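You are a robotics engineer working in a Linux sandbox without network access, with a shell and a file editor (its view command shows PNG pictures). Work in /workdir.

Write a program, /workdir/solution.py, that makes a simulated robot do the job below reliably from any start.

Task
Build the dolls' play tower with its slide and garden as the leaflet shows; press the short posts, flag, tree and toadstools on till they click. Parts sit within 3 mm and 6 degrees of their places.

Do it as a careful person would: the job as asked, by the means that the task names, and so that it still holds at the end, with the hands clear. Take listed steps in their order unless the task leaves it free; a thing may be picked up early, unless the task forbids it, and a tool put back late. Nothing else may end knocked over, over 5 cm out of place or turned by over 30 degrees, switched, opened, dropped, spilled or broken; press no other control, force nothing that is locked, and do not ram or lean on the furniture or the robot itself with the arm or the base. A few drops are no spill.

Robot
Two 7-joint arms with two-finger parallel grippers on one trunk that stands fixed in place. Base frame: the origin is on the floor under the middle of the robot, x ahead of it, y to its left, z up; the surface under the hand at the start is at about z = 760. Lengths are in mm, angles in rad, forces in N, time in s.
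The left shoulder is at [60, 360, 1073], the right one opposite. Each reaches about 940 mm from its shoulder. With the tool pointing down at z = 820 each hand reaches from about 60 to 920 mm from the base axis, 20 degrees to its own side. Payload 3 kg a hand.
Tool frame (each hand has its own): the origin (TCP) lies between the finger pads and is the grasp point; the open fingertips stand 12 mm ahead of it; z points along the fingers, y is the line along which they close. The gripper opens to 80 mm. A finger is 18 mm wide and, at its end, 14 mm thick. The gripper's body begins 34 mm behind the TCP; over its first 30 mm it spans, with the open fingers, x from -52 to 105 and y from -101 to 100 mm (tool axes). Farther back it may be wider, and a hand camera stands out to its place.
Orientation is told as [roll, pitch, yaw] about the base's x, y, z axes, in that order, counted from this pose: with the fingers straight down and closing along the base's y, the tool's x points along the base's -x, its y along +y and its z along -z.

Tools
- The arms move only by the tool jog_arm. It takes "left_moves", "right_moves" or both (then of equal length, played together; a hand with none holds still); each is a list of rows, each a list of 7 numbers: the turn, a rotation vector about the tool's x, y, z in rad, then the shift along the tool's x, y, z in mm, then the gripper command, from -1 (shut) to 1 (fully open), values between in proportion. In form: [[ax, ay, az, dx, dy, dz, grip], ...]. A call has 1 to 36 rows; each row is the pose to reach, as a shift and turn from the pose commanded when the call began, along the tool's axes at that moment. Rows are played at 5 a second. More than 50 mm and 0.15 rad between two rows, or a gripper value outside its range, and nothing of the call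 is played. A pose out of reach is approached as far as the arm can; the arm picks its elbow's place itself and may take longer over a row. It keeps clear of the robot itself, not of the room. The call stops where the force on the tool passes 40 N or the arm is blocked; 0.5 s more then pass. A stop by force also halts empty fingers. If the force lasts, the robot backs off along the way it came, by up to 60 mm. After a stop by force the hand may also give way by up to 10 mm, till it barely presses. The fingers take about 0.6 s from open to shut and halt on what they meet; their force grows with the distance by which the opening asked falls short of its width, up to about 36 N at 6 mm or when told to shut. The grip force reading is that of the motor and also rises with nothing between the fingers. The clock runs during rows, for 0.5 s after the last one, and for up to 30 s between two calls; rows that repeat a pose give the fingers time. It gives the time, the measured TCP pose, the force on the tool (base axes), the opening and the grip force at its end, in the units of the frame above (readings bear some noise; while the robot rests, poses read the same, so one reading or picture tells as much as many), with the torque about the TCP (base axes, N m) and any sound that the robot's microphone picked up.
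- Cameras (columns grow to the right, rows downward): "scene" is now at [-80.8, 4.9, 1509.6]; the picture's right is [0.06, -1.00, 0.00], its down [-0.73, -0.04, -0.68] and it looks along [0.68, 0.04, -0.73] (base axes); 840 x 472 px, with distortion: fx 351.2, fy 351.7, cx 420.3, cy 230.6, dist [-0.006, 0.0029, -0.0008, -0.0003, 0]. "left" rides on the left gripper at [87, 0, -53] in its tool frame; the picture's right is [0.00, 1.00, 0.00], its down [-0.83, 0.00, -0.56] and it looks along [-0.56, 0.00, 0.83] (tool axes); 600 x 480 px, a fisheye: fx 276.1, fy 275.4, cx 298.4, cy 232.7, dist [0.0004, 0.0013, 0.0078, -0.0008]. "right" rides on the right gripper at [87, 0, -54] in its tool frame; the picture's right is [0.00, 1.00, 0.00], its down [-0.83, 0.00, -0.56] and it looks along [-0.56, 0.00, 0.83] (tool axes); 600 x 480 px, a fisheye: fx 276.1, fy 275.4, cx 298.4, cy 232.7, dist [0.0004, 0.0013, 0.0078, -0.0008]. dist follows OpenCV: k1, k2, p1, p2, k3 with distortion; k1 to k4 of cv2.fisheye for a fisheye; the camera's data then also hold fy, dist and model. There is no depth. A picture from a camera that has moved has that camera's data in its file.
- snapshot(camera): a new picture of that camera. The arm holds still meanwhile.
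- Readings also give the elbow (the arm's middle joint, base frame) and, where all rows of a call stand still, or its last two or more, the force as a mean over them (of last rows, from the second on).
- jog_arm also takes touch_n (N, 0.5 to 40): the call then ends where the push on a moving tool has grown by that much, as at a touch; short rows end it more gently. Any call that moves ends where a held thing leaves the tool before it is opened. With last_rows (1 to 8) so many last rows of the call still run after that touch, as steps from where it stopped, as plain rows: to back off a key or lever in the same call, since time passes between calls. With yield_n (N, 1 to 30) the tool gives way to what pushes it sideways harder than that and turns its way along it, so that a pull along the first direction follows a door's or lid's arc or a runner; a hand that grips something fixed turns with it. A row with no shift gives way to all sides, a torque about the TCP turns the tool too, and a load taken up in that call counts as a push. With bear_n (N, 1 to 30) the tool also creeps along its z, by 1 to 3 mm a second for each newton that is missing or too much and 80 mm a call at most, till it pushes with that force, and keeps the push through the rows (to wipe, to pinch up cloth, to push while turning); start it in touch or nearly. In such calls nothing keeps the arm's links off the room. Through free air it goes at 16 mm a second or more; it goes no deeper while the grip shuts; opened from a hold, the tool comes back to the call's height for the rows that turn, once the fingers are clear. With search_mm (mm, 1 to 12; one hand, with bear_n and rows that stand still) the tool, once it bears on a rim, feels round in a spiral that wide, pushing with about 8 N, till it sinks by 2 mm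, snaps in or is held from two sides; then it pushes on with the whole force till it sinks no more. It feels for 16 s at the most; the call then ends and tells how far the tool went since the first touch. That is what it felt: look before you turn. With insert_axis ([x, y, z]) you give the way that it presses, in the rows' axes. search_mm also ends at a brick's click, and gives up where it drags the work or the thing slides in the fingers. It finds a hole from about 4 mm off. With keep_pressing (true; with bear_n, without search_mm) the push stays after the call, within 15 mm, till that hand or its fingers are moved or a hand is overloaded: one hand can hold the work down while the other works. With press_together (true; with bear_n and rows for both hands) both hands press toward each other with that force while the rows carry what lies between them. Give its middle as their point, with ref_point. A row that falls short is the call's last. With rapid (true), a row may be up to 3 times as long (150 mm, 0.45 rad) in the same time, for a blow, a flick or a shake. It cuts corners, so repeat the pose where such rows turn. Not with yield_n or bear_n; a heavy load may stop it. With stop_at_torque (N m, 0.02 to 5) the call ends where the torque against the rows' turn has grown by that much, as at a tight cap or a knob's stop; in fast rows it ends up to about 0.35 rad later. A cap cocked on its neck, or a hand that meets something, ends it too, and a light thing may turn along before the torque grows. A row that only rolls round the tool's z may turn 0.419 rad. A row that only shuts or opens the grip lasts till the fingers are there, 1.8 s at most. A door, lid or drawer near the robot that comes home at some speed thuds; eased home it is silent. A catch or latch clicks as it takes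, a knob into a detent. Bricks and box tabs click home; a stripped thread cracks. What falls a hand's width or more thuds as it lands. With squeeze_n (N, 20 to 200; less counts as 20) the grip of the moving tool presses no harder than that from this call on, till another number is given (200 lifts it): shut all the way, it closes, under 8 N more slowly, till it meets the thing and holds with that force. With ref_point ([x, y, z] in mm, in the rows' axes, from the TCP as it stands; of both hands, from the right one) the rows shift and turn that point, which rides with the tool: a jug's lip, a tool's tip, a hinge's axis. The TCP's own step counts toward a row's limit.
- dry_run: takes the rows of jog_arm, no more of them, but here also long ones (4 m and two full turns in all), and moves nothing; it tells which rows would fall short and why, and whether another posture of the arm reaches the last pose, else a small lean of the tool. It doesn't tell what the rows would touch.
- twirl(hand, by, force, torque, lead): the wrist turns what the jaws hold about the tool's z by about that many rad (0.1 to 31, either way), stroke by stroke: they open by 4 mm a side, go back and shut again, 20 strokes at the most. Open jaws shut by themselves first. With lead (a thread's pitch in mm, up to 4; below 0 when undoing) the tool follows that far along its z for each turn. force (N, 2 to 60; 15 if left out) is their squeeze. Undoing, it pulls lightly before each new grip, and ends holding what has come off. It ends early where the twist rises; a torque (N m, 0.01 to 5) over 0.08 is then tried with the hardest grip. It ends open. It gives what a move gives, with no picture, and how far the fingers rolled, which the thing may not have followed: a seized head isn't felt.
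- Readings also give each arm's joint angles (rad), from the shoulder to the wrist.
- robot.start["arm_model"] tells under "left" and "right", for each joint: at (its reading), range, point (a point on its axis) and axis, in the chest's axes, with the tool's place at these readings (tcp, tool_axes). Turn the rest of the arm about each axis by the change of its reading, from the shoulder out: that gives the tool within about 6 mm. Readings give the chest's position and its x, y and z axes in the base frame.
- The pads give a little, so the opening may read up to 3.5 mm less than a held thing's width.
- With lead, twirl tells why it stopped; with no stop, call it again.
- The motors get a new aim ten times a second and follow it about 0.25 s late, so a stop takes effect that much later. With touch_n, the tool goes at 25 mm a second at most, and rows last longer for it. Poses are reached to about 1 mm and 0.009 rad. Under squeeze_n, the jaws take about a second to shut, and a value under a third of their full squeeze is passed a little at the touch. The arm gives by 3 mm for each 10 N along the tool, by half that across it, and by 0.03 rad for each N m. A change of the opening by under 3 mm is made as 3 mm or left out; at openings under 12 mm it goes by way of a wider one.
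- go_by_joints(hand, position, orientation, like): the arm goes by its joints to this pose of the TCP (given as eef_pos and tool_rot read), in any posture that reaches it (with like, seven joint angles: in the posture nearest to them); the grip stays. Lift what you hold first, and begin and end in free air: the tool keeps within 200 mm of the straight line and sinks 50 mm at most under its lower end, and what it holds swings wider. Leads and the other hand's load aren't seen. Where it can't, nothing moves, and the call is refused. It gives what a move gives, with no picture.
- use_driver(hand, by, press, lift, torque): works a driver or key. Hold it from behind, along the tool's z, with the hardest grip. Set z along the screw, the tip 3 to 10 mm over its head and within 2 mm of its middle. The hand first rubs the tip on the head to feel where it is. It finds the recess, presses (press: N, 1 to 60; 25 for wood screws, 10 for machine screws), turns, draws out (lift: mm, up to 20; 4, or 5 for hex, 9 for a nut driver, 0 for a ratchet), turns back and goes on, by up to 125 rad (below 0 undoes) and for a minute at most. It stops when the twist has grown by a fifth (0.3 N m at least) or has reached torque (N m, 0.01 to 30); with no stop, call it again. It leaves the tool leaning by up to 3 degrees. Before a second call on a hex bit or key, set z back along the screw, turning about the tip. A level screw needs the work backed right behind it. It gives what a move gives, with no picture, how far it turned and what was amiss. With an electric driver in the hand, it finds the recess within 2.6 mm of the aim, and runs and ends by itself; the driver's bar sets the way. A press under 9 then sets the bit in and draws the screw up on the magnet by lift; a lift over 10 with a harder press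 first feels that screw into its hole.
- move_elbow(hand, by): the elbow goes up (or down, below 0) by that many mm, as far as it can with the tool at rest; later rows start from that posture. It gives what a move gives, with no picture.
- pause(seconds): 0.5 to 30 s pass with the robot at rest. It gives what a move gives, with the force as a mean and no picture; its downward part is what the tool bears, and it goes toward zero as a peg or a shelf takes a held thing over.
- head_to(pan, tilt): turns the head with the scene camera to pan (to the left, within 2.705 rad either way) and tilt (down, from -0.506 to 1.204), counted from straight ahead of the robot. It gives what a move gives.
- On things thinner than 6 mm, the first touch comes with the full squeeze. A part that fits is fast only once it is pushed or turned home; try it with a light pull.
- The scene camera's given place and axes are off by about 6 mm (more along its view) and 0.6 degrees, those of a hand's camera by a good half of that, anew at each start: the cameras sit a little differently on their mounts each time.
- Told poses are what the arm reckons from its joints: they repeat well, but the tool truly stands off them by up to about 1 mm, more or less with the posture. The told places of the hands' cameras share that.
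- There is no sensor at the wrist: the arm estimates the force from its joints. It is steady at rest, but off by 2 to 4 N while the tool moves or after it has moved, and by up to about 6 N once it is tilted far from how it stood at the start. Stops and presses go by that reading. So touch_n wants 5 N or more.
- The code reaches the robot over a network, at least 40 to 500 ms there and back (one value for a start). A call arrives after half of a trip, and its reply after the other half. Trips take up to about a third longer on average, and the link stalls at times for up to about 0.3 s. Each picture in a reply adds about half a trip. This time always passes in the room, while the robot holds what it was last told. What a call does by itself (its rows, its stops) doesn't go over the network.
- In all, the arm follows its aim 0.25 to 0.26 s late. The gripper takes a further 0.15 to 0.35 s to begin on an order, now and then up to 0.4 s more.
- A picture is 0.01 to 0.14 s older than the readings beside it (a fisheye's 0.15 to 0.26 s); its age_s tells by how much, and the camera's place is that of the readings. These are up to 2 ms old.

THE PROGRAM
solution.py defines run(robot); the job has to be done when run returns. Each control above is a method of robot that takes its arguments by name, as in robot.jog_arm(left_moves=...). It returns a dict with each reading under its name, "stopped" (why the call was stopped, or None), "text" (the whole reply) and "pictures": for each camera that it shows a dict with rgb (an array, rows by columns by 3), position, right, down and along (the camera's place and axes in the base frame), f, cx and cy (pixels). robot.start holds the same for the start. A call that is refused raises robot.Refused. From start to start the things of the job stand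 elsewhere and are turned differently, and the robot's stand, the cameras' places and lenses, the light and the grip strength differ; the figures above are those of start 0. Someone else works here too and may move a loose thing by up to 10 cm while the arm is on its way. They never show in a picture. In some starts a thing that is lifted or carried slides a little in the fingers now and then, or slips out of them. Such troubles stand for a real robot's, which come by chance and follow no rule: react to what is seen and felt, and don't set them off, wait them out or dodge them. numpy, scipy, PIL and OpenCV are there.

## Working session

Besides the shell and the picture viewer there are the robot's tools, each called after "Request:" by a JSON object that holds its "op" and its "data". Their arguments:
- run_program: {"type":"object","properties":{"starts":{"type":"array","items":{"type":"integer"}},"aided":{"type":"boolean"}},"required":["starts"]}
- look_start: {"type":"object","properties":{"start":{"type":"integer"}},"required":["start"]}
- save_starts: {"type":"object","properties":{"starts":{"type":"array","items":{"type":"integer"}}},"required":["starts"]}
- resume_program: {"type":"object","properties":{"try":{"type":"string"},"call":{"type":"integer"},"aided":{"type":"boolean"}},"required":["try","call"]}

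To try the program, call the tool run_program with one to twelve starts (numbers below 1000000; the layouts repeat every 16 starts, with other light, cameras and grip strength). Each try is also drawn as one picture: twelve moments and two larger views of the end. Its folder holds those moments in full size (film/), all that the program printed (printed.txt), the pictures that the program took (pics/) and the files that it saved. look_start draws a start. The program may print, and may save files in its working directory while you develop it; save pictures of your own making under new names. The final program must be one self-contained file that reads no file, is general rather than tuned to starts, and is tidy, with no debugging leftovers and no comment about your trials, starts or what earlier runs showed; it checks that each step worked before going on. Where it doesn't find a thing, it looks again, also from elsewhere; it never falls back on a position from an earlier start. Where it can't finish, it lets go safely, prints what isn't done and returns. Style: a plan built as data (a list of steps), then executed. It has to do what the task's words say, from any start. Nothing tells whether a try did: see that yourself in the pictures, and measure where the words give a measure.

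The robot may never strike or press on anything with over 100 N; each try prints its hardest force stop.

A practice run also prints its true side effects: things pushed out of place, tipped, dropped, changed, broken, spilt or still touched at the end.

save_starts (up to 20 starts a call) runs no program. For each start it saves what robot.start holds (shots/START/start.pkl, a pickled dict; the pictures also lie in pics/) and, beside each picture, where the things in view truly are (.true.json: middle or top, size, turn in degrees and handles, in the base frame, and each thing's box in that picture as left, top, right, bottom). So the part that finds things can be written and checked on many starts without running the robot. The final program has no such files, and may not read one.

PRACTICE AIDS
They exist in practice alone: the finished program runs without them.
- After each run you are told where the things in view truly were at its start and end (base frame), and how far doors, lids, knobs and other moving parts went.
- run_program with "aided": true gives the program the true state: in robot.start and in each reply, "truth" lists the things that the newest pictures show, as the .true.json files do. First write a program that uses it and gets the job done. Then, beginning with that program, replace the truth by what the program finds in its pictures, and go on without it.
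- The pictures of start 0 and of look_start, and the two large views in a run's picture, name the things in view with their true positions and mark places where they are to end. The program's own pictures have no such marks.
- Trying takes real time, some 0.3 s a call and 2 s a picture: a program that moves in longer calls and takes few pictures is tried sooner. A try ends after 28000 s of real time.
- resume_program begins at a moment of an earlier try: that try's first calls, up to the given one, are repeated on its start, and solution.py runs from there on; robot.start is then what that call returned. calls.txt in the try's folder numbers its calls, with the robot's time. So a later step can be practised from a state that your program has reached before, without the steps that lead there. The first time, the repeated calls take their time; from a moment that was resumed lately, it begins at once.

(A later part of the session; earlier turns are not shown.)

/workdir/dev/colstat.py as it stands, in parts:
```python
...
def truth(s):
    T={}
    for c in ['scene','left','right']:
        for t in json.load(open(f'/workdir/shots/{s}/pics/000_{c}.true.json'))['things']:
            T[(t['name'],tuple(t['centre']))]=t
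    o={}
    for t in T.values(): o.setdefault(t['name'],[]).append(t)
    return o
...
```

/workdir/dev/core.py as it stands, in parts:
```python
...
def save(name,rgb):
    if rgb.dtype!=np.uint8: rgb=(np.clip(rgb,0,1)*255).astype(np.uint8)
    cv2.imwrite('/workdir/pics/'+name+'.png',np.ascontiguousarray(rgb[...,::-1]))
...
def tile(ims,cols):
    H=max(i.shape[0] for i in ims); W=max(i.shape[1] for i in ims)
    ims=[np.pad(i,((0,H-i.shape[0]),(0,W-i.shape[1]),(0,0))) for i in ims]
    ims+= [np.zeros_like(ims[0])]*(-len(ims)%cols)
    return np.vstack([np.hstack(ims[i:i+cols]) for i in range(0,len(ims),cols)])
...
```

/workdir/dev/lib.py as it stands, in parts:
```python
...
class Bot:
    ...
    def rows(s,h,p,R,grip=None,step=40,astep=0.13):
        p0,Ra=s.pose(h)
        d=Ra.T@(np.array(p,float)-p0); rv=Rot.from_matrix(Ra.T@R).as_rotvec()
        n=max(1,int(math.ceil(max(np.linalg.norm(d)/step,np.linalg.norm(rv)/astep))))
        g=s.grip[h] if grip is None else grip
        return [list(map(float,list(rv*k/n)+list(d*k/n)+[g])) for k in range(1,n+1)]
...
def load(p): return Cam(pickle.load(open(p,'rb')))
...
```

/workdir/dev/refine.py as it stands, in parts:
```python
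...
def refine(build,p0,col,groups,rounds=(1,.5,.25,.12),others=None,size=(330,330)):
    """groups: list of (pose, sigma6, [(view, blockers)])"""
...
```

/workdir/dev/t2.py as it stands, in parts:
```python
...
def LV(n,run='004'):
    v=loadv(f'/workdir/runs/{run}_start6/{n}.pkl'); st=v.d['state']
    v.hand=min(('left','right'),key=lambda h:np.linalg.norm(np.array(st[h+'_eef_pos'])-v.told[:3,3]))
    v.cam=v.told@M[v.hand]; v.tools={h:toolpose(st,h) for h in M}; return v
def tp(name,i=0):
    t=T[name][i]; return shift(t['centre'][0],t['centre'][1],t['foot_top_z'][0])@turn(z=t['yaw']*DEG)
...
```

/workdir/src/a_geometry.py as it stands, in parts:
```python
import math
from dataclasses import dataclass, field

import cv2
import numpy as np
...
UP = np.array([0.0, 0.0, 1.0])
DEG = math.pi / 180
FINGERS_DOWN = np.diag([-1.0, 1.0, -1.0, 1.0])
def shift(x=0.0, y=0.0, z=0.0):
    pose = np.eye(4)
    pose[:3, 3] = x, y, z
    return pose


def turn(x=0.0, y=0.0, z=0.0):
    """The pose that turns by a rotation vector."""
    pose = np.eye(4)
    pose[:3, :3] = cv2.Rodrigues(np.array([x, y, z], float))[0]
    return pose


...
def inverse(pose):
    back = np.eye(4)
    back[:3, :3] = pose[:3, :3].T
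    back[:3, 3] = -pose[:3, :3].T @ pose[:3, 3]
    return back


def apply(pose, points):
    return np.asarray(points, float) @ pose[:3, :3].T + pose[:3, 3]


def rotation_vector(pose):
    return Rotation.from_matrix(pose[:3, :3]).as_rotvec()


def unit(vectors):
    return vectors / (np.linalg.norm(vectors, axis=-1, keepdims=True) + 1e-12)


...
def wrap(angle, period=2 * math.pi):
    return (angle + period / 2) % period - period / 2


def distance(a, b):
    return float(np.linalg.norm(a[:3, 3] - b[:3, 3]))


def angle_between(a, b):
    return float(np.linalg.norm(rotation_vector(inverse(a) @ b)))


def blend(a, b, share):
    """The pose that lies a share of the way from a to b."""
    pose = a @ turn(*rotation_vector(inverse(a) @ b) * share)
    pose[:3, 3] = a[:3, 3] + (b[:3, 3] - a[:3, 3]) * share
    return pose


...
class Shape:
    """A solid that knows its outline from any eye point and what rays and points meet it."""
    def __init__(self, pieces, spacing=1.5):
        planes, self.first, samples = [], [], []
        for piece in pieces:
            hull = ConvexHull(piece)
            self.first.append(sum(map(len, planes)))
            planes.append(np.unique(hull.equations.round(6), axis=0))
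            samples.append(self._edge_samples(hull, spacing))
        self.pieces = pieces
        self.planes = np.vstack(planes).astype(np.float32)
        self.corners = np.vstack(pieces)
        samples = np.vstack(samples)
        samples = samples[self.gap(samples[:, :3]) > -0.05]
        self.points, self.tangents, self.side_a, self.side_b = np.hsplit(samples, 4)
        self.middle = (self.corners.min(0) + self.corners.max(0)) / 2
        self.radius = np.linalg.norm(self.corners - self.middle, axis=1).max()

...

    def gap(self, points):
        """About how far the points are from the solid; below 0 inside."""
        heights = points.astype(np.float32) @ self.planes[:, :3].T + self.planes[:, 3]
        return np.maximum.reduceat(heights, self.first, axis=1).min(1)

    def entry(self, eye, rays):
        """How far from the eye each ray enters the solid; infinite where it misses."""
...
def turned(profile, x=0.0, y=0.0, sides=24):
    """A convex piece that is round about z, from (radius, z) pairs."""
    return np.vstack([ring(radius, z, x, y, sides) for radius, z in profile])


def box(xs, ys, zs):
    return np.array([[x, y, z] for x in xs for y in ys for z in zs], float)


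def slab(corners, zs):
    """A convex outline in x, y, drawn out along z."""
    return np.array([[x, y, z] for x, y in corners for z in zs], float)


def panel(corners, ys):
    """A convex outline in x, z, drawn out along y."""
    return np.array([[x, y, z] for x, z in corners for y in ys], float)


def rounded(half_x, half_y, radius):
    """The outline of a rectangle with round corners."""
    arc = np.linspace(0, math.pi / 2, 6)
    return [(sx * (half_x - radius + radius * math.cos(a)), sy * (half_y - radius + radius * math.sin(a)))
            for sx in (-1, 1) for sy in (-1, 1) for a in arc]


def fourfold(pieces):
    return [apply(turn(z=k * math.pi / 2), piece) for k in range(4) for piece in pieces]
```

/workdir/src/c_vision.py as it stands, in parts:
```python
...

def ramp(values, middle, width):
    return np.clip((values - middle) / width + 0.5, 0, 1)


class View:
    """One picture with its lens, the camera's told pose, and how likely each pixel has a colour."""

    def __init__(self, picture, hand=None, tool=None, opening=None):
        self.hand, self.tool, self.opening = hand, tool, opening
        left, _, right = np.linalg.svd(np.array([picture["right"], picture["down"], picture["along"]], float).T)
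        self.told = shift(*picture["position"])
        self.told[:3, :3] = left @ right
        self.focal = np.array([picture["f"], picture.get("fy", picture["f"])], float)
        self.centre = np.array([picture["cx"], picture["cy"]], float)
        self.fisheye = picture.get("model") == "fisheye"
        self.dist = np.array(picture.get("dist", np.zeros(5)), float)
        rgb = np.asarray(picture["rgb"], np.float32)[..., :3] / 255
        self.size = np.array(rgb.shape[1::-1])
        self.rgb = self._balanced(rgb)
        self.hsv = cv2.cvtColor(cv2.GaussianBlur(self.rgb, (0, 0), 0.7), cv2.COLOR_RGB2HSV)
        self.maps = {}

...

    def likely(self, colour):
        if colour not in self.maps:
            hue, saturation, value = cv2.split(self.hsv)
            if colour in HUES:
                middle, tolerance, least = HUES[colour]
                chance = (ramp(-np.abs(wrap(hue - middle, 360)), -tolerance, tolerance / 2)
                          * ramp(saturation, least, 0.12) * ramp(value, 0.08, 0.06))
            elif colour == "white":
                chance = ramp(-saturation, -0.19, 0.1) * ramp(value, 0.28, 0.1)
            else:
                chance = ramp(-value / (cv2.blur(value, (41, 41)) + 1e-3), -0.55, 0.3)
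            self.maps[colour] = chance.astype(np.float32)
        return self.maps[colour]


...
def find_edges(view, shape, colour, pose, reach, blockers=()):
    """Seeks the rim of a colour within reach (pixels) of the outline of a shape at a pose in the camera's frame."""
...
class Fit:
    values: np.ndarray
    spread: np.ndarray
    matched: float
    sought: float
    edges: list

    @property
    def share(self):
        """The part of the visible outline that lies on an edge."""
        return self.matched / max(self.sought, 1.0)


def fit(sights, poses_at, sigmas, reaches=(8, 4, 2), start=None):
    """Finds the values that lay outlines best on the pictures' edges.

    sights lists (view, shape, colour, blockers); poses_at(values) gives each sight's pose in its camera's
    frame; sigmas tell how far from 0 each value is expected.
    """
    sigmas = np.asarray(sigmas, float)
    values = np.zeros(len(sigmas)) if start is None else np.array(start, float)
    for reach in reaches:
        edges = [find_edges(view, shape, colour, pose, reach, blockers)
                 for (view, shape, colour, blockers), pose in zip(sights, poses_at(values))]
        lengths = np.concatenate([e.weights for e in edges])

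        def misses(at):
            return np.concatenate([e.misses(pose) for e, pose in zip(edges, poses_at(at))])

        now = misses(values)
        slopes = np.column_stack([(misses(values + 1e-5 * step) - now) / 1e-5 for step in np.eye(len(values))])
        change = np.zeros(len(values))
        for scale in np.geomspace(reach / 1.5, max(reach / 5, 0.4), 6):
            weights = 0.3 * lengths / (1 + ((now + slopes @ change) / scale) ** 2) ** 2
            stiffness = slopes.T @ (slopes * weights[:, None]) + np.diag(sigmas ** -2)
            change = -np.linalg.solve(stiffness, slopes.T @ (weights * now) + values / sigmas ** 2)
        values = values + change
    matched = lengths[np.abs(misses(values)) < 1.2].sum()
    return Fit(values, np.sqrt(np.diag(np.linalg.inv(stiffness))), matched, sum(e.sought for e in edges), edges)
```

View /workdir/pics/v.png

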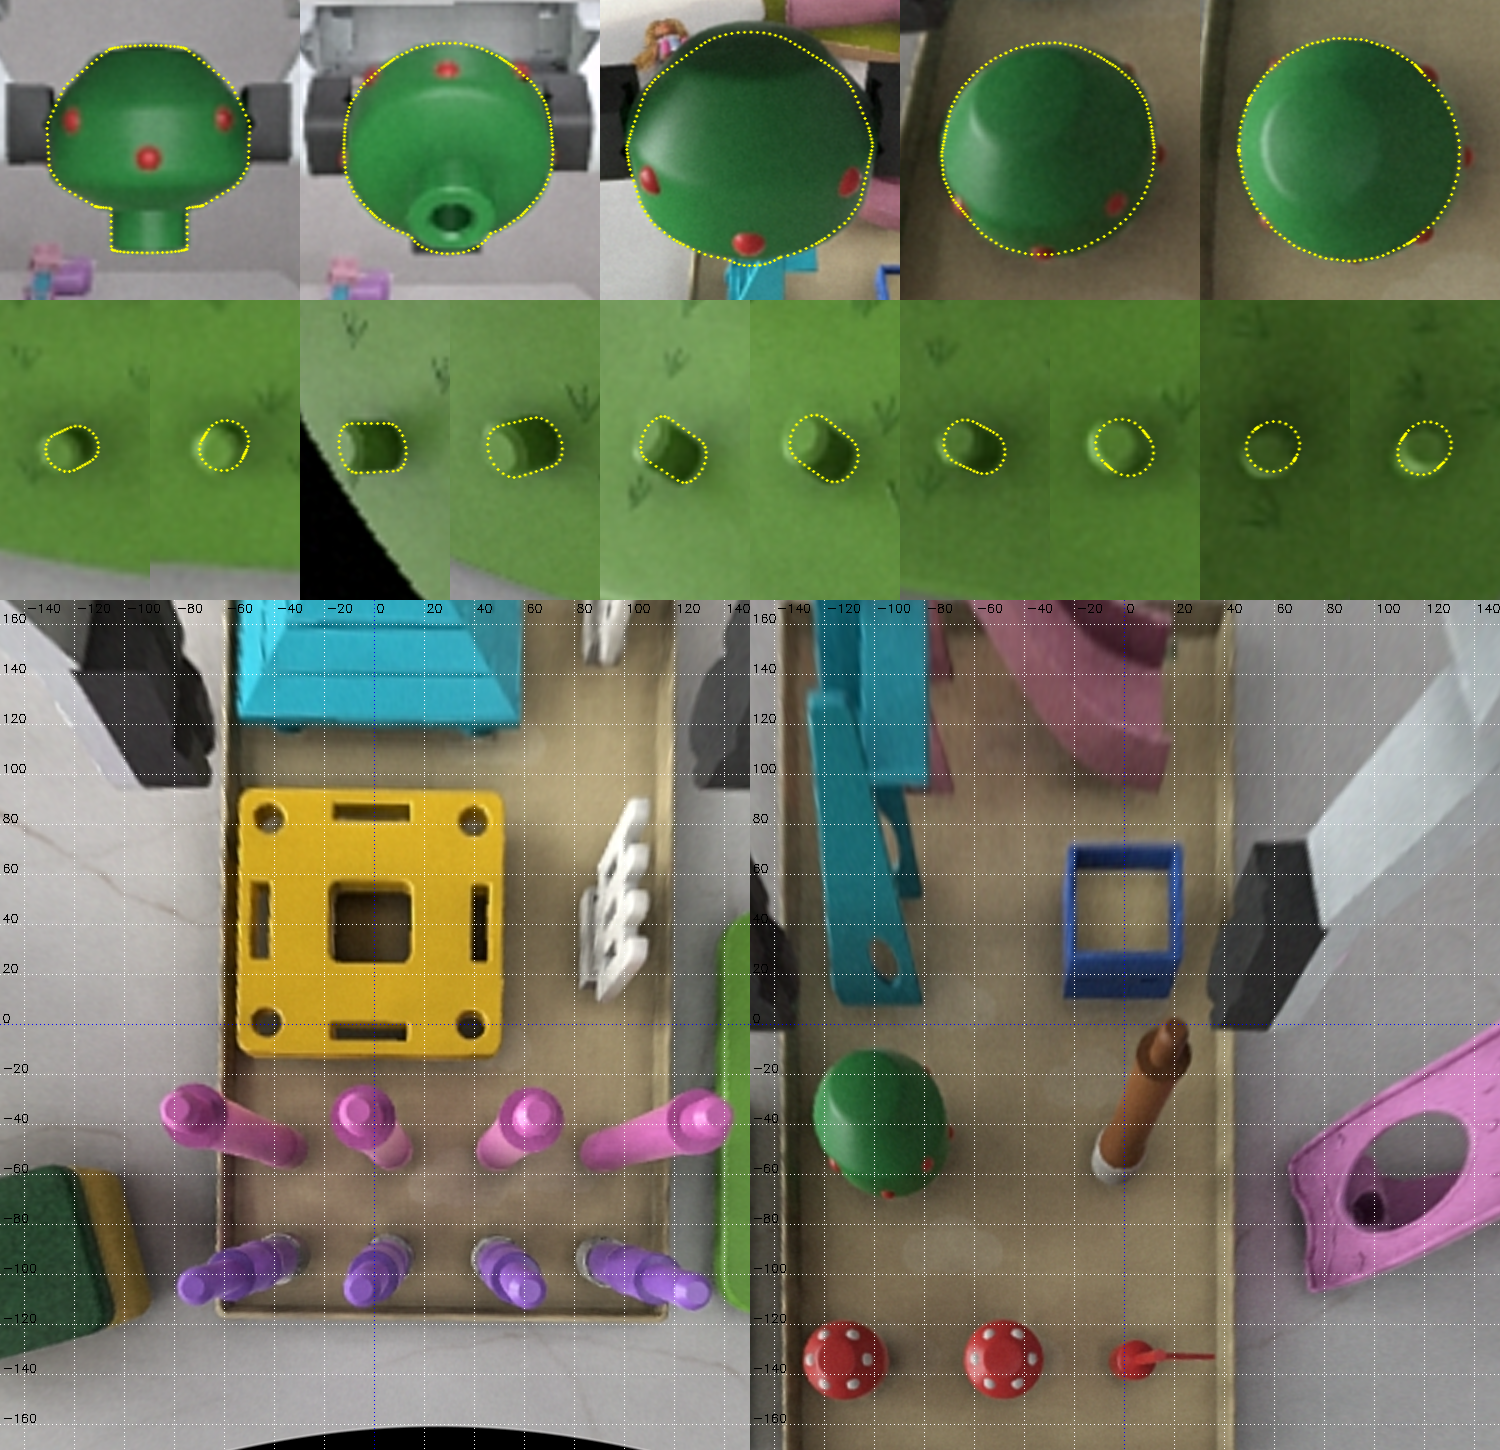

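```bash
cd /workdir/dev && cat > r5.py <<'E'
from refine import *
def tray(l,w,h,r,fl): return [np.vstack([slab(rounded(l-fl,w-fl,r),(0,)),slab(rounded(l,w,r),(h,))])]
d=tp('tower deck'); s=tp('toy sandpit')
g=[(shift(d[0,3]+25,d[1,3]-29,760),(5,5,.5,1e-4,1e-4,.03),[(LV(n),[]) for n in('posts0','posts1','roof0','deck0','deck1')]),
   (shift(s[0,3]-35,s[1,3]+47,760),(5,5,.5,1e-4,1e-4,.03),[(LV(n),[]) for n in('toad0','toad1','lad0','lad1','slide0')])]
ims=[]
for gg,l in zip(g,(182,165)):
    i,P=refine(tray,dict(l=l,w=90,h=12,r=4,fl=0),'sand',[gg],rounds=(3,2,1,.5),size=(360,360)); ims+=i; print(P[0][:3,3]-(d if l>170 else s)[:3,3])
save('v',tile(ims,5))
for k in range(16):
    st=pickle.load(open(f'/workdir/shots/{k}/start.pkl','rb'))
    print(k,st['chest position'],st['left_eef_pos'],st['right_eef_pos'],st['left_tool_rot'][2],st['right_tool_rot'][2],truth(k)['tower lawn plate'][0]['foot_top_z'])
print([k for k in st if k!='pictures']); print(st['arm_model']['left'])
E
time python r5.py
```

```text
sand 0.547 {'l': 182, 'w': 90, 'h': 13.0, 'r': 1.5, 'fl': -0.5}
[ 23.15 -29.63 -10.57]
sand 0.523 {'l': 165, 'w': 90, 'h': 12, 'r': 2, 'fl': 6}
[-32.33  46.1   -1.22]
0 [0.0, -0.1, 1073.0] [552.8, 373.3, 1053.1] [625.8, -111.5, 1074.5] -0.002 -0.002 [760.0, 780.0]
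1 [-0.0, 0.1, 1072.8] [502.8, 199.5, 1092.8] [571.5, -356.9, 999.7] -0.002 0.0 [760.0, 780.0]
2 [-0.0, 0.0, 1073.0] [602.4, 328.6, 1092.2] [510.9, -188.4, 1094.9] 0.0 0.0 [760.0, 780.0]
3 [0.1, 0.1, 1072.9] [610.1, 190.5, 1051.2] [601.8, -247.8, 1029.8] 0.0 0.0 [760.0, 780.0]
4 [0.1, 0.0, 1073.0] [558.6, 157.4, 1081.2] [604.4, -312.4, 1073.9] 0.0 0.0 [760.0, 780.0]
5 [0.1, 0.1, 1073.1] [552.8, 168.8, 1013.7] [465.0, -239.2, 1016.1] 0.0 -0.001 [760.0, 780.0]
6 [-0.0, 0.0, 1073.0] [498.8, 229.1, 1006.5] [630.5, -198.7, 998.1] 0.0 0.0 [760.0, 780.0]
7 [0.1, 0.0, 1073.0] [630.7, 226.3, 1019.8] [481.3, -231.1, 1036.6] -0.002 0.0 [760.0, 780.0]
8 [-0.1, 0.0, 1073.0] [555.1, 344.8, 1050.5] [632.5, -130.0, 1092.0] 0.0 -0.002 [760.0, 780.0]
9 [0.1, 0.1, 1073.0] [624.9, 248.3, 998.7] [497.4, -194.1, 1077.4] 0.0 0.0 [760.0, 780.0]
10 [-0.0, 0.1, 1073.0] [623.9, 295.9, 1092.7] [544.3, -159.5, 1040.4] 0.0 0.0 [760.0, 780.0]
11 [0.2, 0.1, 1073.0] [660.0, 125.0, 1052.2] [469.9, -359.9, 1032.4] 0.0 0.0 [760.0, 780.0]
12 [-0.0, -0.1, 1072.9] [678.8, 160.9, 1072.8] [471.1, -280.3, 1005.1] 0.0 0.0 [760.0, 780.0]
13 [-0.2, 0.0, 1073.0] [406.0, 61.2, 1100.4] [410.2, -332.8, 1040.6] -0.003 0.0 [760.0, 780.0]
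14 [-0.1, 0.1, 1073.0] [493.6, 263.8, 1053.3] [495.2, -235.0, 1091.2] 0.0 0.0 [760.0, 780.0]
15 [-0.2, 0.1, 1073.1] [615.9, 174.9, 1061.3] [580.8, -385.2, 1051.7] 0.002 0.0 [760.0, 780.0]
['stopped', 'text', 'clock', 'left_eef_pos', 'left_tool_rot', 'left_ft_force', 'left_wrist_torque', 'left_width', 'left_grip_force', 'left_joint angles', 'left_elbow', 'right_eef_pos', 'right_tool_rot', 'right_ft_force', 'right_wrist_torque', 'right_width', 'right_grip_force', 'right_joint angles', 'right_elbow', 'chest position', 'chest axes', 'head pan, tilt', 'arm_model']
{'at': [0.20752, 0.12235, 0.11833, 1.94046, -0.01728, 1.07984, 0.33458], 'range': [[-2.86234, 2.86234], [-1.72788, 1.72788], [-2.86234, 2.86234], [0.10472, 3.03687], [-2.86234, 2.86234], [-0.57596, 3.12414], [-3.64774, 2.07694]], 'point': [[60.0, 360.0, 0.0], [60.0, 360.0, 0.0], [97.8, 352.1, 313.6], [175.3, 325.8, 303.6], [532.6, 203.8, 195.2], [532.6, 203.8, 195.2], [615.7, 175.1, 88.2]], 'axis': [[0.0, 0.0, -1.0], [0.206, 0.9785, 0.0], [-0.1195, 0.0252, -0.9925], [0.3192, 0.9476, -0.0144], [-0.8334, 0.2879, 0.4717], [0.327, 0.945, 0.0008], [0.0, -0.0008, 1.0]], 'slides': [False, False, False, False, False, False, False], 'tcp': [615.7, 175.2, -11.8], 'tool_axes': [[-1.0, -0.0015, 0.0], [-0.0015, 1.0, 0.0008], [0.0, 0.0008, -1.0]]}
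real	0m5.206s
user	0m4.642s
sys	0m0.309s
```

View /workdir/pics/v.png

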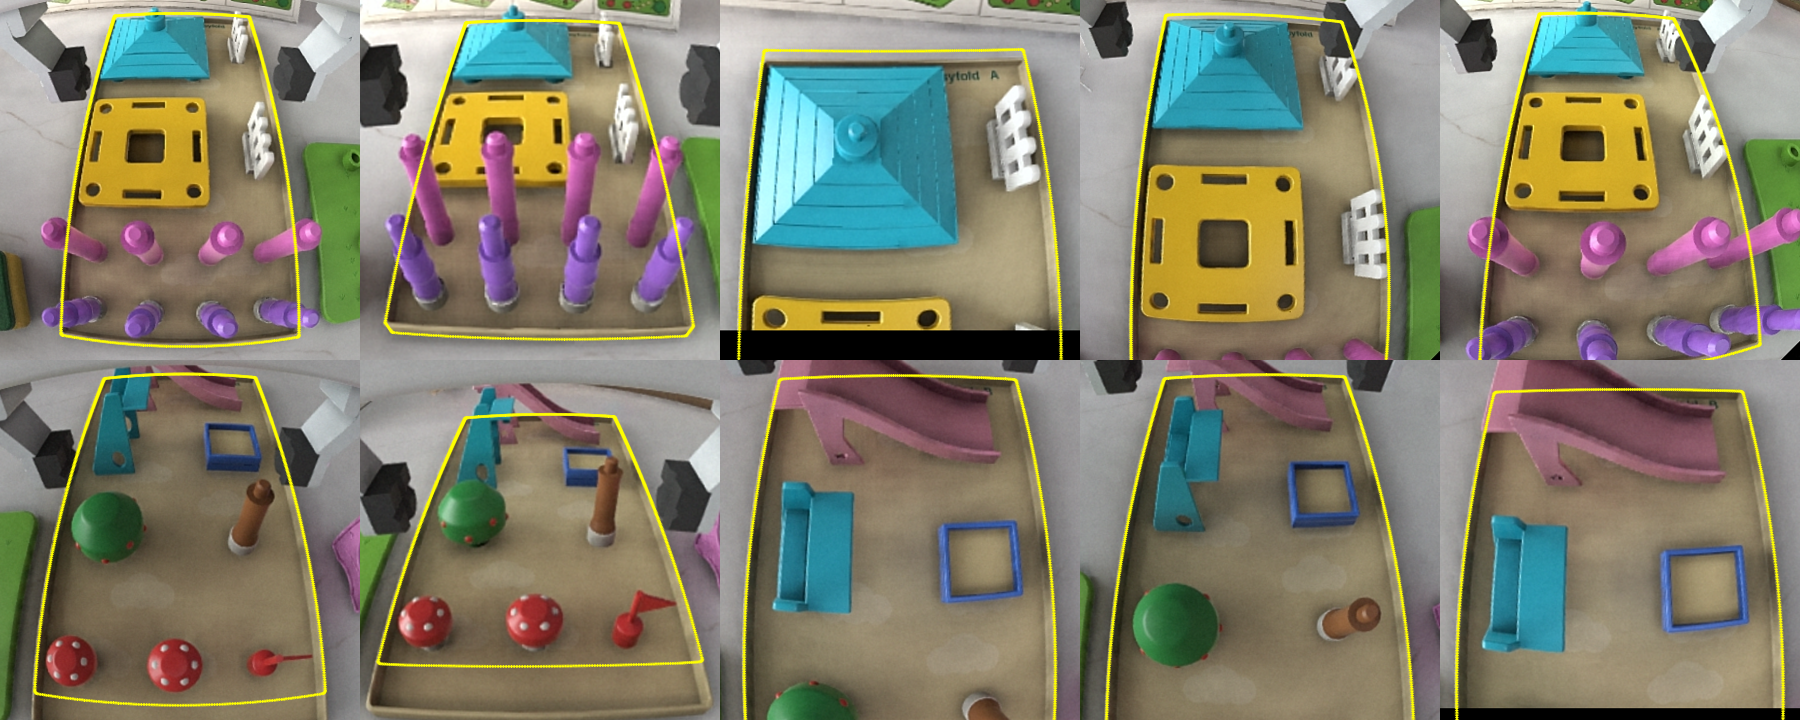

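```bash
cd /workdir && df -h . | tail -1 && python - <<'E'
s=open('src/a_geometry.py').read()
s=s.replace('''        self.middle = (self.corners.min(0) + self.corners.max(0)) / 2
''','''        self.low, self.high = self.corners.min(0), self.corners.max(0)
        self.middle = (self.low + self.high) / 2
''')
s=s.replace('''    def gap(self, points):''','''    @cached_property
    def surface(self):
        """Points all over the surface, about 3 mm apart."""
        points, random = [self.corners, self.points], np.random.default_rng(0)
        for piece in self.pieces:
            faces = piece[ConvexHull(piece).simplices]
            areas = np.linalg.norm(np.cross(faces[:, 1] - faces[:, 0], faces[:, 2] - faces[:, 0]), axis=1) / 2
            faces = np.repeat(faces, (areas / 5).astype(int), axis=0)
            points.append((random.dirichlet((1, 1, 1), len(faces))[..., None] * faces).sum(1))
        points = np.vstack(points)
        points = points[np.unique((points / 3).round(), axis=0, return_index=True)[1]]
        return points[self.gap(points) > -0.05]

    def gap(self, points):''')
s=s.replace("from dataclasses import dataclass, field\n","from dataclasses import dataclass, field\nfrom functools import cached_property\n")
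s=s.replace('''def fourfold(pieces):''','''def rod(radius, low, high, x=0.0, y=0.0):
    return turned([(radius, low), (radius, high)], x, y)


def both_sides(corners, inner, outer):
    return [panel(corners, (inner, outer)), panel(corners, (-inner, -outer))]


def strip(upper, lower):
    """The four-cornered pieces of the band between two lines of points."""
    return [[upper[k], upper[k + 1], lower[k + 1], lower[k]] for k in range(len(upper) - 1)]


def fourfold(pieces):''')
open('src/a_geometry.py','w').write(s.rstrip()+'\n\n\n')
E
cat > src/b_models.py <<'E'
# ---------------------------------------------------------------------------
# The kit (z = 0 at each part's foot)
# ---------------------------------------------------------------------------

@dataclass
class Pinch:
    """A way for the pads to hold a part."""
    point: tuple              # the middle between the pads
    width: float
    yaws: tuple = (0,)        # degrees about the part's z; at 0 the fingers close along its y
    backs: tuple = (2,)       # how far the TCP may stand back from the point, best first
    cost: float = 0.0
    cants: bool = False       # a thin wall, which swings into line with pads that meet it askew


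@dataclass(eq=False)
class Kind:
    """A sort of thing: its shape, its colour and how it can be held."""
    name: str
    colour: str
    pieces: list              # what shows in that colour
    folds: int                # how many turns about z leave it alike; 0 if it is round
    pinches: list = field(default_factory=list)
    others: list = field(default_factory=list)    # solid pieces that are not looked for
    marks: list = field(default_factory=list)     # (pieces, colour) of patches on it
    raised: float = 0.0       # how far above the tray's floor its holder keeps it

    def __post_init__(self):
        spacing = 3 if np.ptp(np.vstack(self.pieces)) > 150 else 1.5
        self.looks = [(Shape(pieces, spacing), colour) for pieces, colour in [(self.pieces, self.colour)] + self.marks]
        self.solid = Shape(self.pieces + self.others, 3)
        count = self.folds or 24
        self.turns = [turn(z=2 * math.pi * k / count) for k in range(count)]


TOWER = shift(-38, 22)
CORNERS = [(-40, -40), (-40, 40), (40, -40), (40, 40)]
POST_SOCKETS = [(TOWER[0, 3] + x, TOWER[1, 3] + y) for x, y in CORNERS]
TREE_SOCKET = (92, -52)
TOADSTOOL_PINS = [(-84, -60), (-24, -60)]
STONES = [(14, -66), (33, -54), (52, -42)]
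TRAY_FLOOR, PLATE_TOP = 4.0, 8.0

TRAY = Kind("tray", "sand", [box((-182, 182), (-90, 90), (0, 13))], 2)
TRAY_RIM = Shape([box((-182, 182), (side * 86, side * 90), (12, 13)) for side in (-1, 1)]
                 + [box((side * 178, side * 182), (-90, 90), (12, 13)) for side in (-1, 1)], 3)

PLATE = Kind(
    "plate", "lawn", [np.vstack([slab(rounded(130, 85, 14), (0, 7)), slab(rounded(129, 84, 13), (8,))])], 1,
    others=([rod(9.5, 8, 20, *at) for at in POST_SOCKETS + [TREE_SOCKET]] + [rod(3.8, 8, 17.5, *at) for at in TOADSTOOL_PINS]
            + [apply(TOWER, wall) for wall in fourfold([box((23, 25.5), (-25.5, 25.5), (8, 13))])]),
    marks=[([apply(shift(*at) @ turn(z=0.5), rod(1, 8.07, 8.1) * [8, 6, 1]) for at in STONES], "sand")])
PLATE_HOLES = Shape([rod(5.3, 19.2, 19.23, *at) for at in POST_SOCKETS + [TREE_SOCKET]])

SANDPIT = Kind(
    "sandpit", "blue", [box((-22, 22), (-22, 22), (0, 18))], 4,
    [Pinch((x, 0, 13), 44, backs=(7, 9), cost=abs(x) / 15) for x in (0, -6, 6, -12, 12)])

SHORT_POST = Kind(
    "short post", "purple",
    [turned([(3.7, 0), (4.9, 1.3), (4.9, 11.3)]), rod(8, 11.3, 37), rod(7.6, 37, 57), turned([(4.7, 57), (4.7, 78.3), (3.5, 79.5)])],
    0, [Pinch((0, 0, 50), 15.2, backs=(4, 8, 10.5))], raised=1)

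TALL_POST = Kind(
    "tall post", "magenta", [rod(8.5, 0, 17), rod(7.5, 17, 81.5), turned([(4.5, 81.5), (4.5, 88.2), (3.4, 89.4)])],
    0, [Pinch((0, 0, 62), 15, backs=(3, 10.5)), Pinch((0, 0, 70), 15, backs=(3,), cost=0.3)])

DECK = Kind(
    "deck", "yellow",
    fourfold([slab([(max(x, 46.5), y) for x, y in rounded(52, 52, 6) if x > 0], (0, 8.5)), box((16, 39.5), (-35, 35), (0, 8.5)),
              box((39.5, 46.5), (15.5, 34.2), (0, 8.5)), box((39.5, 46.5), (-34.2, -15.5), (0, 8.5))]),
    4, [Pinch((0, 34, 4), 36, yaws=(0, 180), backs=(7, 9.5))], raised=8)

RAILING = Kind(
    "railing", "white",
    [box((-13.5, 13.5), (-2.8, 2.8), (0, 8)), box((-28, 28), (-2.9, 2.9), (8, 15)), box((-28, 28), (-2.9, 2.9), (29.5, 35))]
    + [panel([(x - 4.5, 15), (x + 4.5, 15), (x + 4.5, 38.5), (x + 2.2, 42.5), (x - 2.2, 42.5), (x - 4.5, 38.5)], (-2.8, 2.8))
       for x in (-23.5, -7.9, 7.9, 23.5)],
    2, [Pinch((0, 0, 32), 6, backs=(4,)), Pinch((0, 0, 32), 56, yaws=(90,), backs=(4, 12), cost=3)], raised=1)

ROOF = Kind(
    "roof", "teal",
    [np.vstack([box((-56, 56), (-56, 56), (9, 12.5)), box((-10.5, 10.5), (-10.5, 10.5), (37.5,))]), rod(9.8, 37.5, 51.2),
     turned([(3.8, 51.2), (3.8, 58.5), (2.9, 59.5)])] + [rod(10.2, 0, 9, *at) for at in CORNERS],
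    4, [Pinch((0, 0, 45), 20, yaws=range(0, 90, 15), backs=(7.5, 10))])

TRUNK = Kind(
    "trunk", "brown",
    [turned([(3.7, 0), (5, 1.3), (5, 11.2)]), turned([(9.5, 11.2), (7.5, 17.5)]), turned([(7.5, 17.5), (7, 51)]),
     turned([(7, 51), (7.6, 57)]), turned([(3.9, 57), (3.9, 64.7), (3, 65.7)])],
    0, [Pinch((0, 0, 42), 15, backs=(3, 10.5))], raised=1)

CROWN = Kind(
    "crown", "leaf", [turned([(12, 10), (20, 14.5), (22.8, 19), (22.9, 28.5), (19, 37.3), (10, 46.2)]), rod(8.6, 0, 10)],
    0, [Pinch((0, 0, 24), 45.5, backs=(3, 7))])

TOADSTOOL = Kind(
    "toadstool", "red", [turned([(14.9, 15.2), (14.9, 22), (11.2, 26), (6.5, 29.3)])],
    0, [Pinch((0, 0, 19), 29.5, backs=(3, 7))], others=[rod(8.5, 0, 15.2)])

FLAG = Kind(
    "flag", "red", [turned([(7.7, 0), (7.7, 15), (2, 17)]), rod(1.8, 17, 41), panel([(0, 27), (22.5, 33), (0, 39)], (-0.7, 0.7))],
    1, [Pinch((0, 0, 9), 15.4, yaws=(0, 180), backs=(6, 8, 10.5))]
    + [Pinch((0, 0, 9), 15.4, yaws=(by, -by, 180 + by, 180 - by), backs=(6, 8), cost=by / 40) for by in (15, 30)])

LADDER = Kind(
    "ladder", "teal",
    both_sides([(-23.6, 0), (11, 0), (11, 78.5), (1, 78.5), (-23.6, 8)], 21.3, 24)
    + [box((x, x + 11), (-22, 22), (z - 1.25, z + 1.25)) for x, z in ((-18.6, 16.4), (-12.7, 32.9), (-7, 49.4))]
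    + [box((8.5, 27.3), (-24, 24), (65.8, 68.2)), box((20.4, 25), (-14, 14), (58.5, 65.8))],
    1, [Pinch((-2, 0, 58), 48, yaws=(0, 180), backs=(3, 8)), Pinch((-5, 0, 48), 48, yaws=(0, 180), backs=(3, 8), cost=0.5)])
LADDER_TAB = 22.7

SLIDE_WALL = [(-46.6, 78.7), (-35, 74.5), (-24, 66.7), (-8, 51.7), (0, 43.9), (10, 34.8), (20, 27.3), (30, 21.5), (45, 16.5), (63, 13.5)]
SLIDE_BED = [(-46.6, 65.3), (-35, 61.1), (-24, 53.7), (-8, 39.1), (0, 31), (10, 21.7), (20, 13.7), (30, 8), (45, 2.5), (63, 0)]
SLIDE = Kind(
    "slide", "pink",
    [piece for part in strip(SLIDE_WALL, SLIDE_BED) for piece in both_sides(part, 22.5, 25)]
    + [panel(part, (-22.5, 22.5)) for part in strip([(x, z + 2.8) for x, z in SLIDE_BED], SLIDE_BED)]
    + both_sides([(-46.6, 0), (-24, 0), (-33, 34), (-46.6, 34)], 22.5, 25)
    + both_sides([(-46.6, 34), (-33, 34), (-30, 58), (-46.6, 66)], 22.5, 25)
    + [box((-63.8, -46.6), (-25, 25), (65.6, 68)), box((-61.8, -57), (-14, 14), (58, 65.6))],
    1, [Pinch((-28, 0, 63), 50, yaws=(0, 180), backs=(2, 6))]
    + [Pinch((-34, y, 69), 2.5, yaws=(0, 180), backs=(9, 11), cost=3, cants=True) for y in (-23.75, 23.75)])
SLIDE_TAB = -59.4

KIT = [(ROOF, 1), (DECK, 1), (SLIDE, 1), (LADDER, 1), (CROWN, 1), (SANDPIT, 1), (SHORT_POST, 4), (TALL_POST, 4),
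       (TOADSTOOL, 2), (TRUNK, 1), (FLAG, 1), (RAILING, 2)]


# ---------------------------------------------------------------------------
# The plan: the leaflet's steps in their order
# ---------------------------------------------------------------------------

@dataclass(eq=False)
class Step:
    """One part goes to its seat, straight down."""
    name: str
    kind: Kind
    seat: np.ndarray          # in the plate's frame
    travel: float             # from where it first overlaps what takes it down to the seat
    host: Kind = PLATE        # what takes it
    clicks: bool = False


SLOT = 43.0
PLAN = [
    Step("sandpit", SANDPIT, TOWER @ shift(z=8), 5),
    *[Step(f"short post {k + 1}", SHORT_POST, shift(*at, 8.6), 11.5, clicks=True) for k, at in enumerate(POST_SOCKETS)],
    Step("deck", DECK, TOWER @ shift(z=65.6), 22.5),
    Step("ladder", LADDER, TOWER @ shift(-SLOT - LADDER_TAB, 0, 8.2), 7.5, DECK),
    Step("slide", SLIDE, TOWER @ shift(SLOT - SLIDE_TAB, 0, 8.2), 8, DECK),
    *[Step(f"railing {k + 1}", RAILING, TOWER @ shift(0, y, 66), 8, DECK) for k, y in enumerate((-SLOT, SLOT))],
    *[Step(f"tall post {k + 1}", TALL_POST, shift(*at, 74), 14) for k, at in enumerate(POST_SOCKETS)],
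    Step("roof", ROOF, TOWER @ shift(z=155.6), 8),
    Step("trunk", TRUNK, shift(*TREE_SOCKET, 8.7), 11.5, clicks=True),
    Step("flag", FLAG, TOWER @ shift(z=206.8), 8.5, ROOF, clicks=True),
    *[Step(f"toadstool {k + 1}", TOADSTOOL, shift(*at, 8), 9.5, clicks=True) for k, at in enumerate(TOADSTOOL_PINS)],
    Step("crown", CROWN, shift(*TREE_SOCKET, 65.7), 9, clicks=True),
]


E
cat > src/d_arm.py <<'E'
# ---------------------------------------------------------------------------
# The arms
# ---------------------------------------------------------------------------

FULL_OPENING = 80.0
WRIST_BACK, WRIST_OFFSET = 207.0, 88.0
UPPER_ARM, FOREARM = 326.6, 392.8
LONGEST_STRETCH = 708.0
SPIN_RANGE = (-195 * DEG, 105 * DEG)


def hand_boxes(opening):
    """The hand as (lowest corner, highest corner) of boxes in the tool's frame, each mirrored in y; pads first."""
    inner = opening / 2
    return np.array([
        [(-9, inner, -7), (9, inner + 14, 12)],
        [(-10, inner + 1, -15), (10, inner + 19, -7)],
        [(-11, inner + 3, -34), (11, inner + 26, -15)],
        [(-22, -103, -75), (22, 103, -34)],
        [(-32, -103, -112), (32, 103, -75)],
        [(-53, -17, -85), (-20, 17, -44)],
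        [(75, -15, -88), (112, 15, -46)],
        [(20, -15, -105), (100, 15, -80)],
        [(-46, -90, -160), (46, 90, -112)],
        [(-48, -48, -270), (48, 48, -160)],
    ], np.float32)


def hand_pieces(opening):
    pieces = [box(*corners.T) for corners in hand_boxes(opening)]
    return pieces + [piece * [1, -1, 1] for piece in pieces[:3]]


class Trouble(Exception):
    """A move or a check that did not work."""


class Arm:
    """One arm with its gripper and camera: what it can reach, and the calls that move it."""

    def __init__(self, robot, name):
        self.robot, self.name = robot, name
        self.side = 1 if name == "left" else -1
        self.shoulder = np.add(robot.start["chest position"], robot.start["arm_model"][name]["point"][1])
        self._read(robot.start)
        self.aim, self.opening = self.pose, FULL_OPENING
        self.camera = inverse(self.pose) @ told_pose(robot.start["pictures"][name])
        self.mount = np.eye(4)

    def _read(self, reply):
        self.reply = reply
        self.pose = shift(*reply[f"{self.name}_eef_pos"])
        self.pose[:3, :3] = Rotation.from_euler("xyz", reply[f"{self.name}_tool_rot"]).as_matrix() @ FINGERS_DOWN[:3, :3]
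        self.width = reply[f"{self.name}_width"]
        self.force = np.array(reply[f"{self.name}_ft_force"], float)

    def _inward(self, position, axis):
        """The direction across the tool's axis in which the wrist joins the forearm."""
        toward = self.shoulder - position + WRIST_BACK * axis
        return unit(toward - axis * (toward @ axis))

    def wrist(self, pose):
        position, axis = pose[:3, 3], pose[:3, 2]
        return position - WRIST_BACK * axis + WRIST_OFFSET * self._inward(position, axis)

    def stretch(self, pose):
        return float(np.linalg.norm(self.wrist(pose) - self.shoulder))

    def spin(self, pose):
        """About the angle of the last joint, counted alike for both arms."""
        inward = self._inward(pose[:3, 3], pose[:3, 2])
        middle = sum(SPIN_RANGE) / 2
        return wrap(self.side * math.atan2(inward @ pose[:3, 1], inward @ pose[:3, 0]) - middle) + middle

    def posed(self, position, axis, spin):
        """The tool's pose with this position, direction and angle of the last joint."""
        inward = self._inward(position, axis)
        pose = shift(*position)
        pose[:3, :3] = np.column_stack([inward, np.cross(axis, inward), axis])
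        return pose @ turn(z=-self.side * spin)

    def reaches(self, pose):
        return self.stretch(pose) < LONGEST_STRETCH and SPIN_RANGE[0] < self.spin(pose) < SPIN_RANGE[1]

    def drawn_in(self, pose):
        """The pose, moved level toward the shoulder as far as is needed to reach it."""
        offset = self.wrist(pose) - self.shoulder
        excess = np.linalg.norm(offset[:2]) - math.sqrt((LONGEST_STRETCH - 2) ** 2 - offset[2] ** 2)
        return shift(*-unit(offset[:2]) * max(excess, 0)) @ pose

    def forearm(self, pose):
        """Points along the forearm, from the wrist on, with the elbow up."""
        wrist = self.wrist(pose)
        span = np.linalg.norm(self.shoulder - wrist)
        along = (self.shoulder - wrist) / span
        cosine = min((FOREARM ** 2 + span ** 2 - UPPER_ARM ** 2) / (2 * FOREARM * span), 1)
        direction = cosine * along + 0.5 * math.sqrt(1 - cosine ** 2) * unit(UP - along * along[2])
        return wrist + np.outer([0, 70, 140, 210], direction)

    def sweep(self, start, goal, step=20.0, angle=0.1):
        """Poses from start (left out) to goal that keep the last joint in its range."""
        spins = self.spin(start), self.spin(goal)
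        turning = abs(spins[1] - spins[0]) + math.acos(np.clip(start[:3, 2] @ goal[:3, 2], -1, 1))
        count = math.ceil(max(distance(start, goal) / step, turning / angle, 1))
        shares = np.arange(1, count + 1) / count
        if angle_between(start, goal) < 0.3 and turning < math.pi:
            return [blend(start, goal, share) for share in shares]
        poses = []
        for share in shares:
            position, axis, spin = (a + (b - a) * share for a, b in ((start[:3, 3], goal[:3, 3]), (start[:3, 2], goal[:3, 2]), spins))
            poses.append(self.posed(position, unit(axis), spin))
        return poses

    def _rows(self, poses):
        steps = [inverse(self.aim) @ pose for pose in poses]
        return [[*map(float, rotation_vector(step)), *map(float, step[:3, 3]), self.opening / 40 - 1] for step in steps]

    def can_follow(self, waypoints):
        """Whether the robot's own check finds the way through these poses in reach."""
        poses = []
        for start, goal in zip([self.aim] + waypoints, waypoints):
            poses += self.sweep(start, goal, 400, 1.0)
        try:
            reply = self.robot.dry_run(**{f"{self.name}_moves": self._rows(poses)})
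        except self.robot.Refused:
            return True
        return "fall short" not in reply["text"]

    def play(self, poses, **options):
        """Plays the poses as rows. Gives the reason if the arm stopped on the way."""
        for first in range(0, len(poses), 36):
            batch = poses[first:first + 36]
            self._read(self.robot.jog_arm(**{f"{self.name}_moves": self._rows(batch)}, **options))
            stopped = self.reply["stopped"]
            followed = not stopped and "bear_n" not in options and distance(batch[-1], self.pose) < 3
            self.aim = batch[-1] if followed else self.pose
            if stopped:
                return stopped
        return None

    def move(self, waypoints, step=30.0, **options):
        """Goes through the waypoints, easing round each. Gives the reason if the arm stopped on the way."""
        poses = []
        for start, goal in zip([self.aim] + waypoints, waypoints):
            poses += self.sweep(start, goal, step, 0.12) + [goal]
        return self.play(poses, **options)

    def grip(self, opening):
        self.opening = float(np.clip(opening, 0, FULL_OPENING))
        self.play([self.aim] * 2)

    def look(self):
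        view = View(self.robot.snapshot(camera=self.name)["pictures"][self.name], self)
        view.tool = view.told @ inverse(self.camera)
        view.hand = Shape(hand_pieces(self.width), 200)
        return view


E
python - <<'E'
s=open('/workdir/src/c_vision.py').read()
s=s.replace('''class View:''','''def told_pose(picture):
    """The camera's pose as the robot tells it."""
    left, _, right = np.linalg.svd(np.array([picture["right"], picture["down"], picture["along"]], float).T)
    pose = shift(*picture["position"])
    pose[:3, :3] = left @ right
    return pose


class View:''')
a=s.index('    def __init__(self, picture, hand=None'); b=s.index('    def likely(')
s=s[:a]+'''    def __init__(self, picture, arm):
        self.arm, self.told = arm, told_pose(picture)
        self.focal = np.array([picture["f"], picture.get("fy", picture["f"])], float)
        self.centre = np.array([picture["cx"], picture["cy"]], float)
        self.dist = np.array(picture.get("dist", np.zeros(4)), float)
        rgb = np.asarray(picture["rgb"], np.float32)[..., :3] / 255
        self.size = np.array(rgb.shape[1::-1])
        gripper_white = np.median(rgb[-40:-10, 200:-200].reshape(-1, 3), axis=0) + 1e-3
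        self.rgb = rgb * (gripper_white.mean() / gripper_white).astype(np.float32)
        self.hsv = cv2.cvtColor(cv2.GaussianBlur(self.rgb, (0, 0), 0.7), cv2.COLOR_RGB2HSV)
        self.maps = {}

    @property
    def pose(self):
        return self.told @ self.arm.mount

    def _bend(self, angle):
        square = angle * angle
        k = self.dist
        return 1 + square * (k[0] + square * (k[1] + square * (k[2] + square * k[3])))

    def pixels(self, points):
        """Where points in the camera's frame show."""
        off = np.hypot(points[..., :1], points[..., 1:2]) + 1e-9
        angle = np.arctan2(off, points[..., 2:])
        return points[..., :2] / off * angle * self._bend(np.minimum(angle, 1.3)) * self.focal + self.centre

    def rays(self, pixels):
        """The directions in the camera's frame that show at these pixels."""
        flat = (pixels - self.centre) / self.focal
        bent = np.linalg.norm(flat, axis=-1, keepdims=True) + 1e-9
        angle = bent
        for _ in range(5):
            angle = bent / self._bend(angle)
        return np.concatenate([flat / bent * np.sin(angle), np.cos(angle)], -1)

    def shows(self, pixels, margin=4):
        inside = ((pixels > margin) & (pixels < self.size - 1 - margin)).all(-1)
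        return inside & (np.linalg.norm((pixels - self.centre) / self.focal, axis=-1) < 1.05)

    @cached_property
    def open_part(self):
        """1 where the picture shows the room, 0 outside the lens's circle and on the hand."""
        pixels = np.mgrid[:self.size[1]:4, :self.size[0]:4][::-1].transpose(1, 2, 0) + 1.5
        camera = inverse(self.tool) @ self.pose
        free = np.isinf(self.hand.entry(camera[:3, 3], self.rays(pixels.reshape(-1, 2)) @ camera[:3, :3].T))
        free = free.reshape(pixels.shape[:2]) & self.shows(pixels)
        return cv2.resize(free.astype(np.float32), tuple(map(int, self.size)))

'''+s[b:]
s=s.replace('"""One picture with its lens, the camera\'s told pose, and how likely each pixel has a colour."""','"""A hand camera\'s picture with its lens, its pose, and how likely each pixel has a colour."""')
a=s.index('    sigmas = np.asarray(sigmas, float)'); b=s.index('        now = misses(values)')
s=s[:a]+'''    sigmas = np.append(sigmas, EDGE_SWELL)
    values = np.zeros(len(sigmas)) if start is None else np.append(start, 0.0)
    for reach in reaches:
        edges = [find_edges(view, shape, colour, pose, reach, blockers)
                 for (view, shape, colour, blockers), pose in zip(sights, poses_at(values[:-1]))]
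        lengths = np.concatenate([e.weights for e in edges])

        def misses(at):
            return np.concatenate([e.misses(pose) for e, pose in zip(edges, poses_at(at[:-1]))]) + at[-1]

'''+s[b:]
s=s.replace("    return Fit(values, np.sqrt(np.diag(np.linalg.inv(stiffness))), matched, sum(e.sought for e in edges), edges)","    return Fit(values[:-1], np.linalg.inv(stiffness)[:-1, :-1], matched, sum(e.sought for e in edges))")
s=s.replace('''    spread: np.ndarray
    matched: float
    sought: float
    edges: list
''','''    covariance: np.ndarray
    matched: float
    sought: float

    @property
    def spread(self):
        return np.sqrt(np.diag(self.covariance))
''')
s=s.replace('''def ramp(''','''# By about how many pixels blur may make a whole outline look larger or smaller.
EDGE_SWELL = 0.08


def ramp(''').replace('}\n\n\n# By about','}\n# By about')
open('/workdir/src/c_vision.py','w').write(s)
E
```

```text
/dev/vda        252G  1.7G   80G   2% /
```

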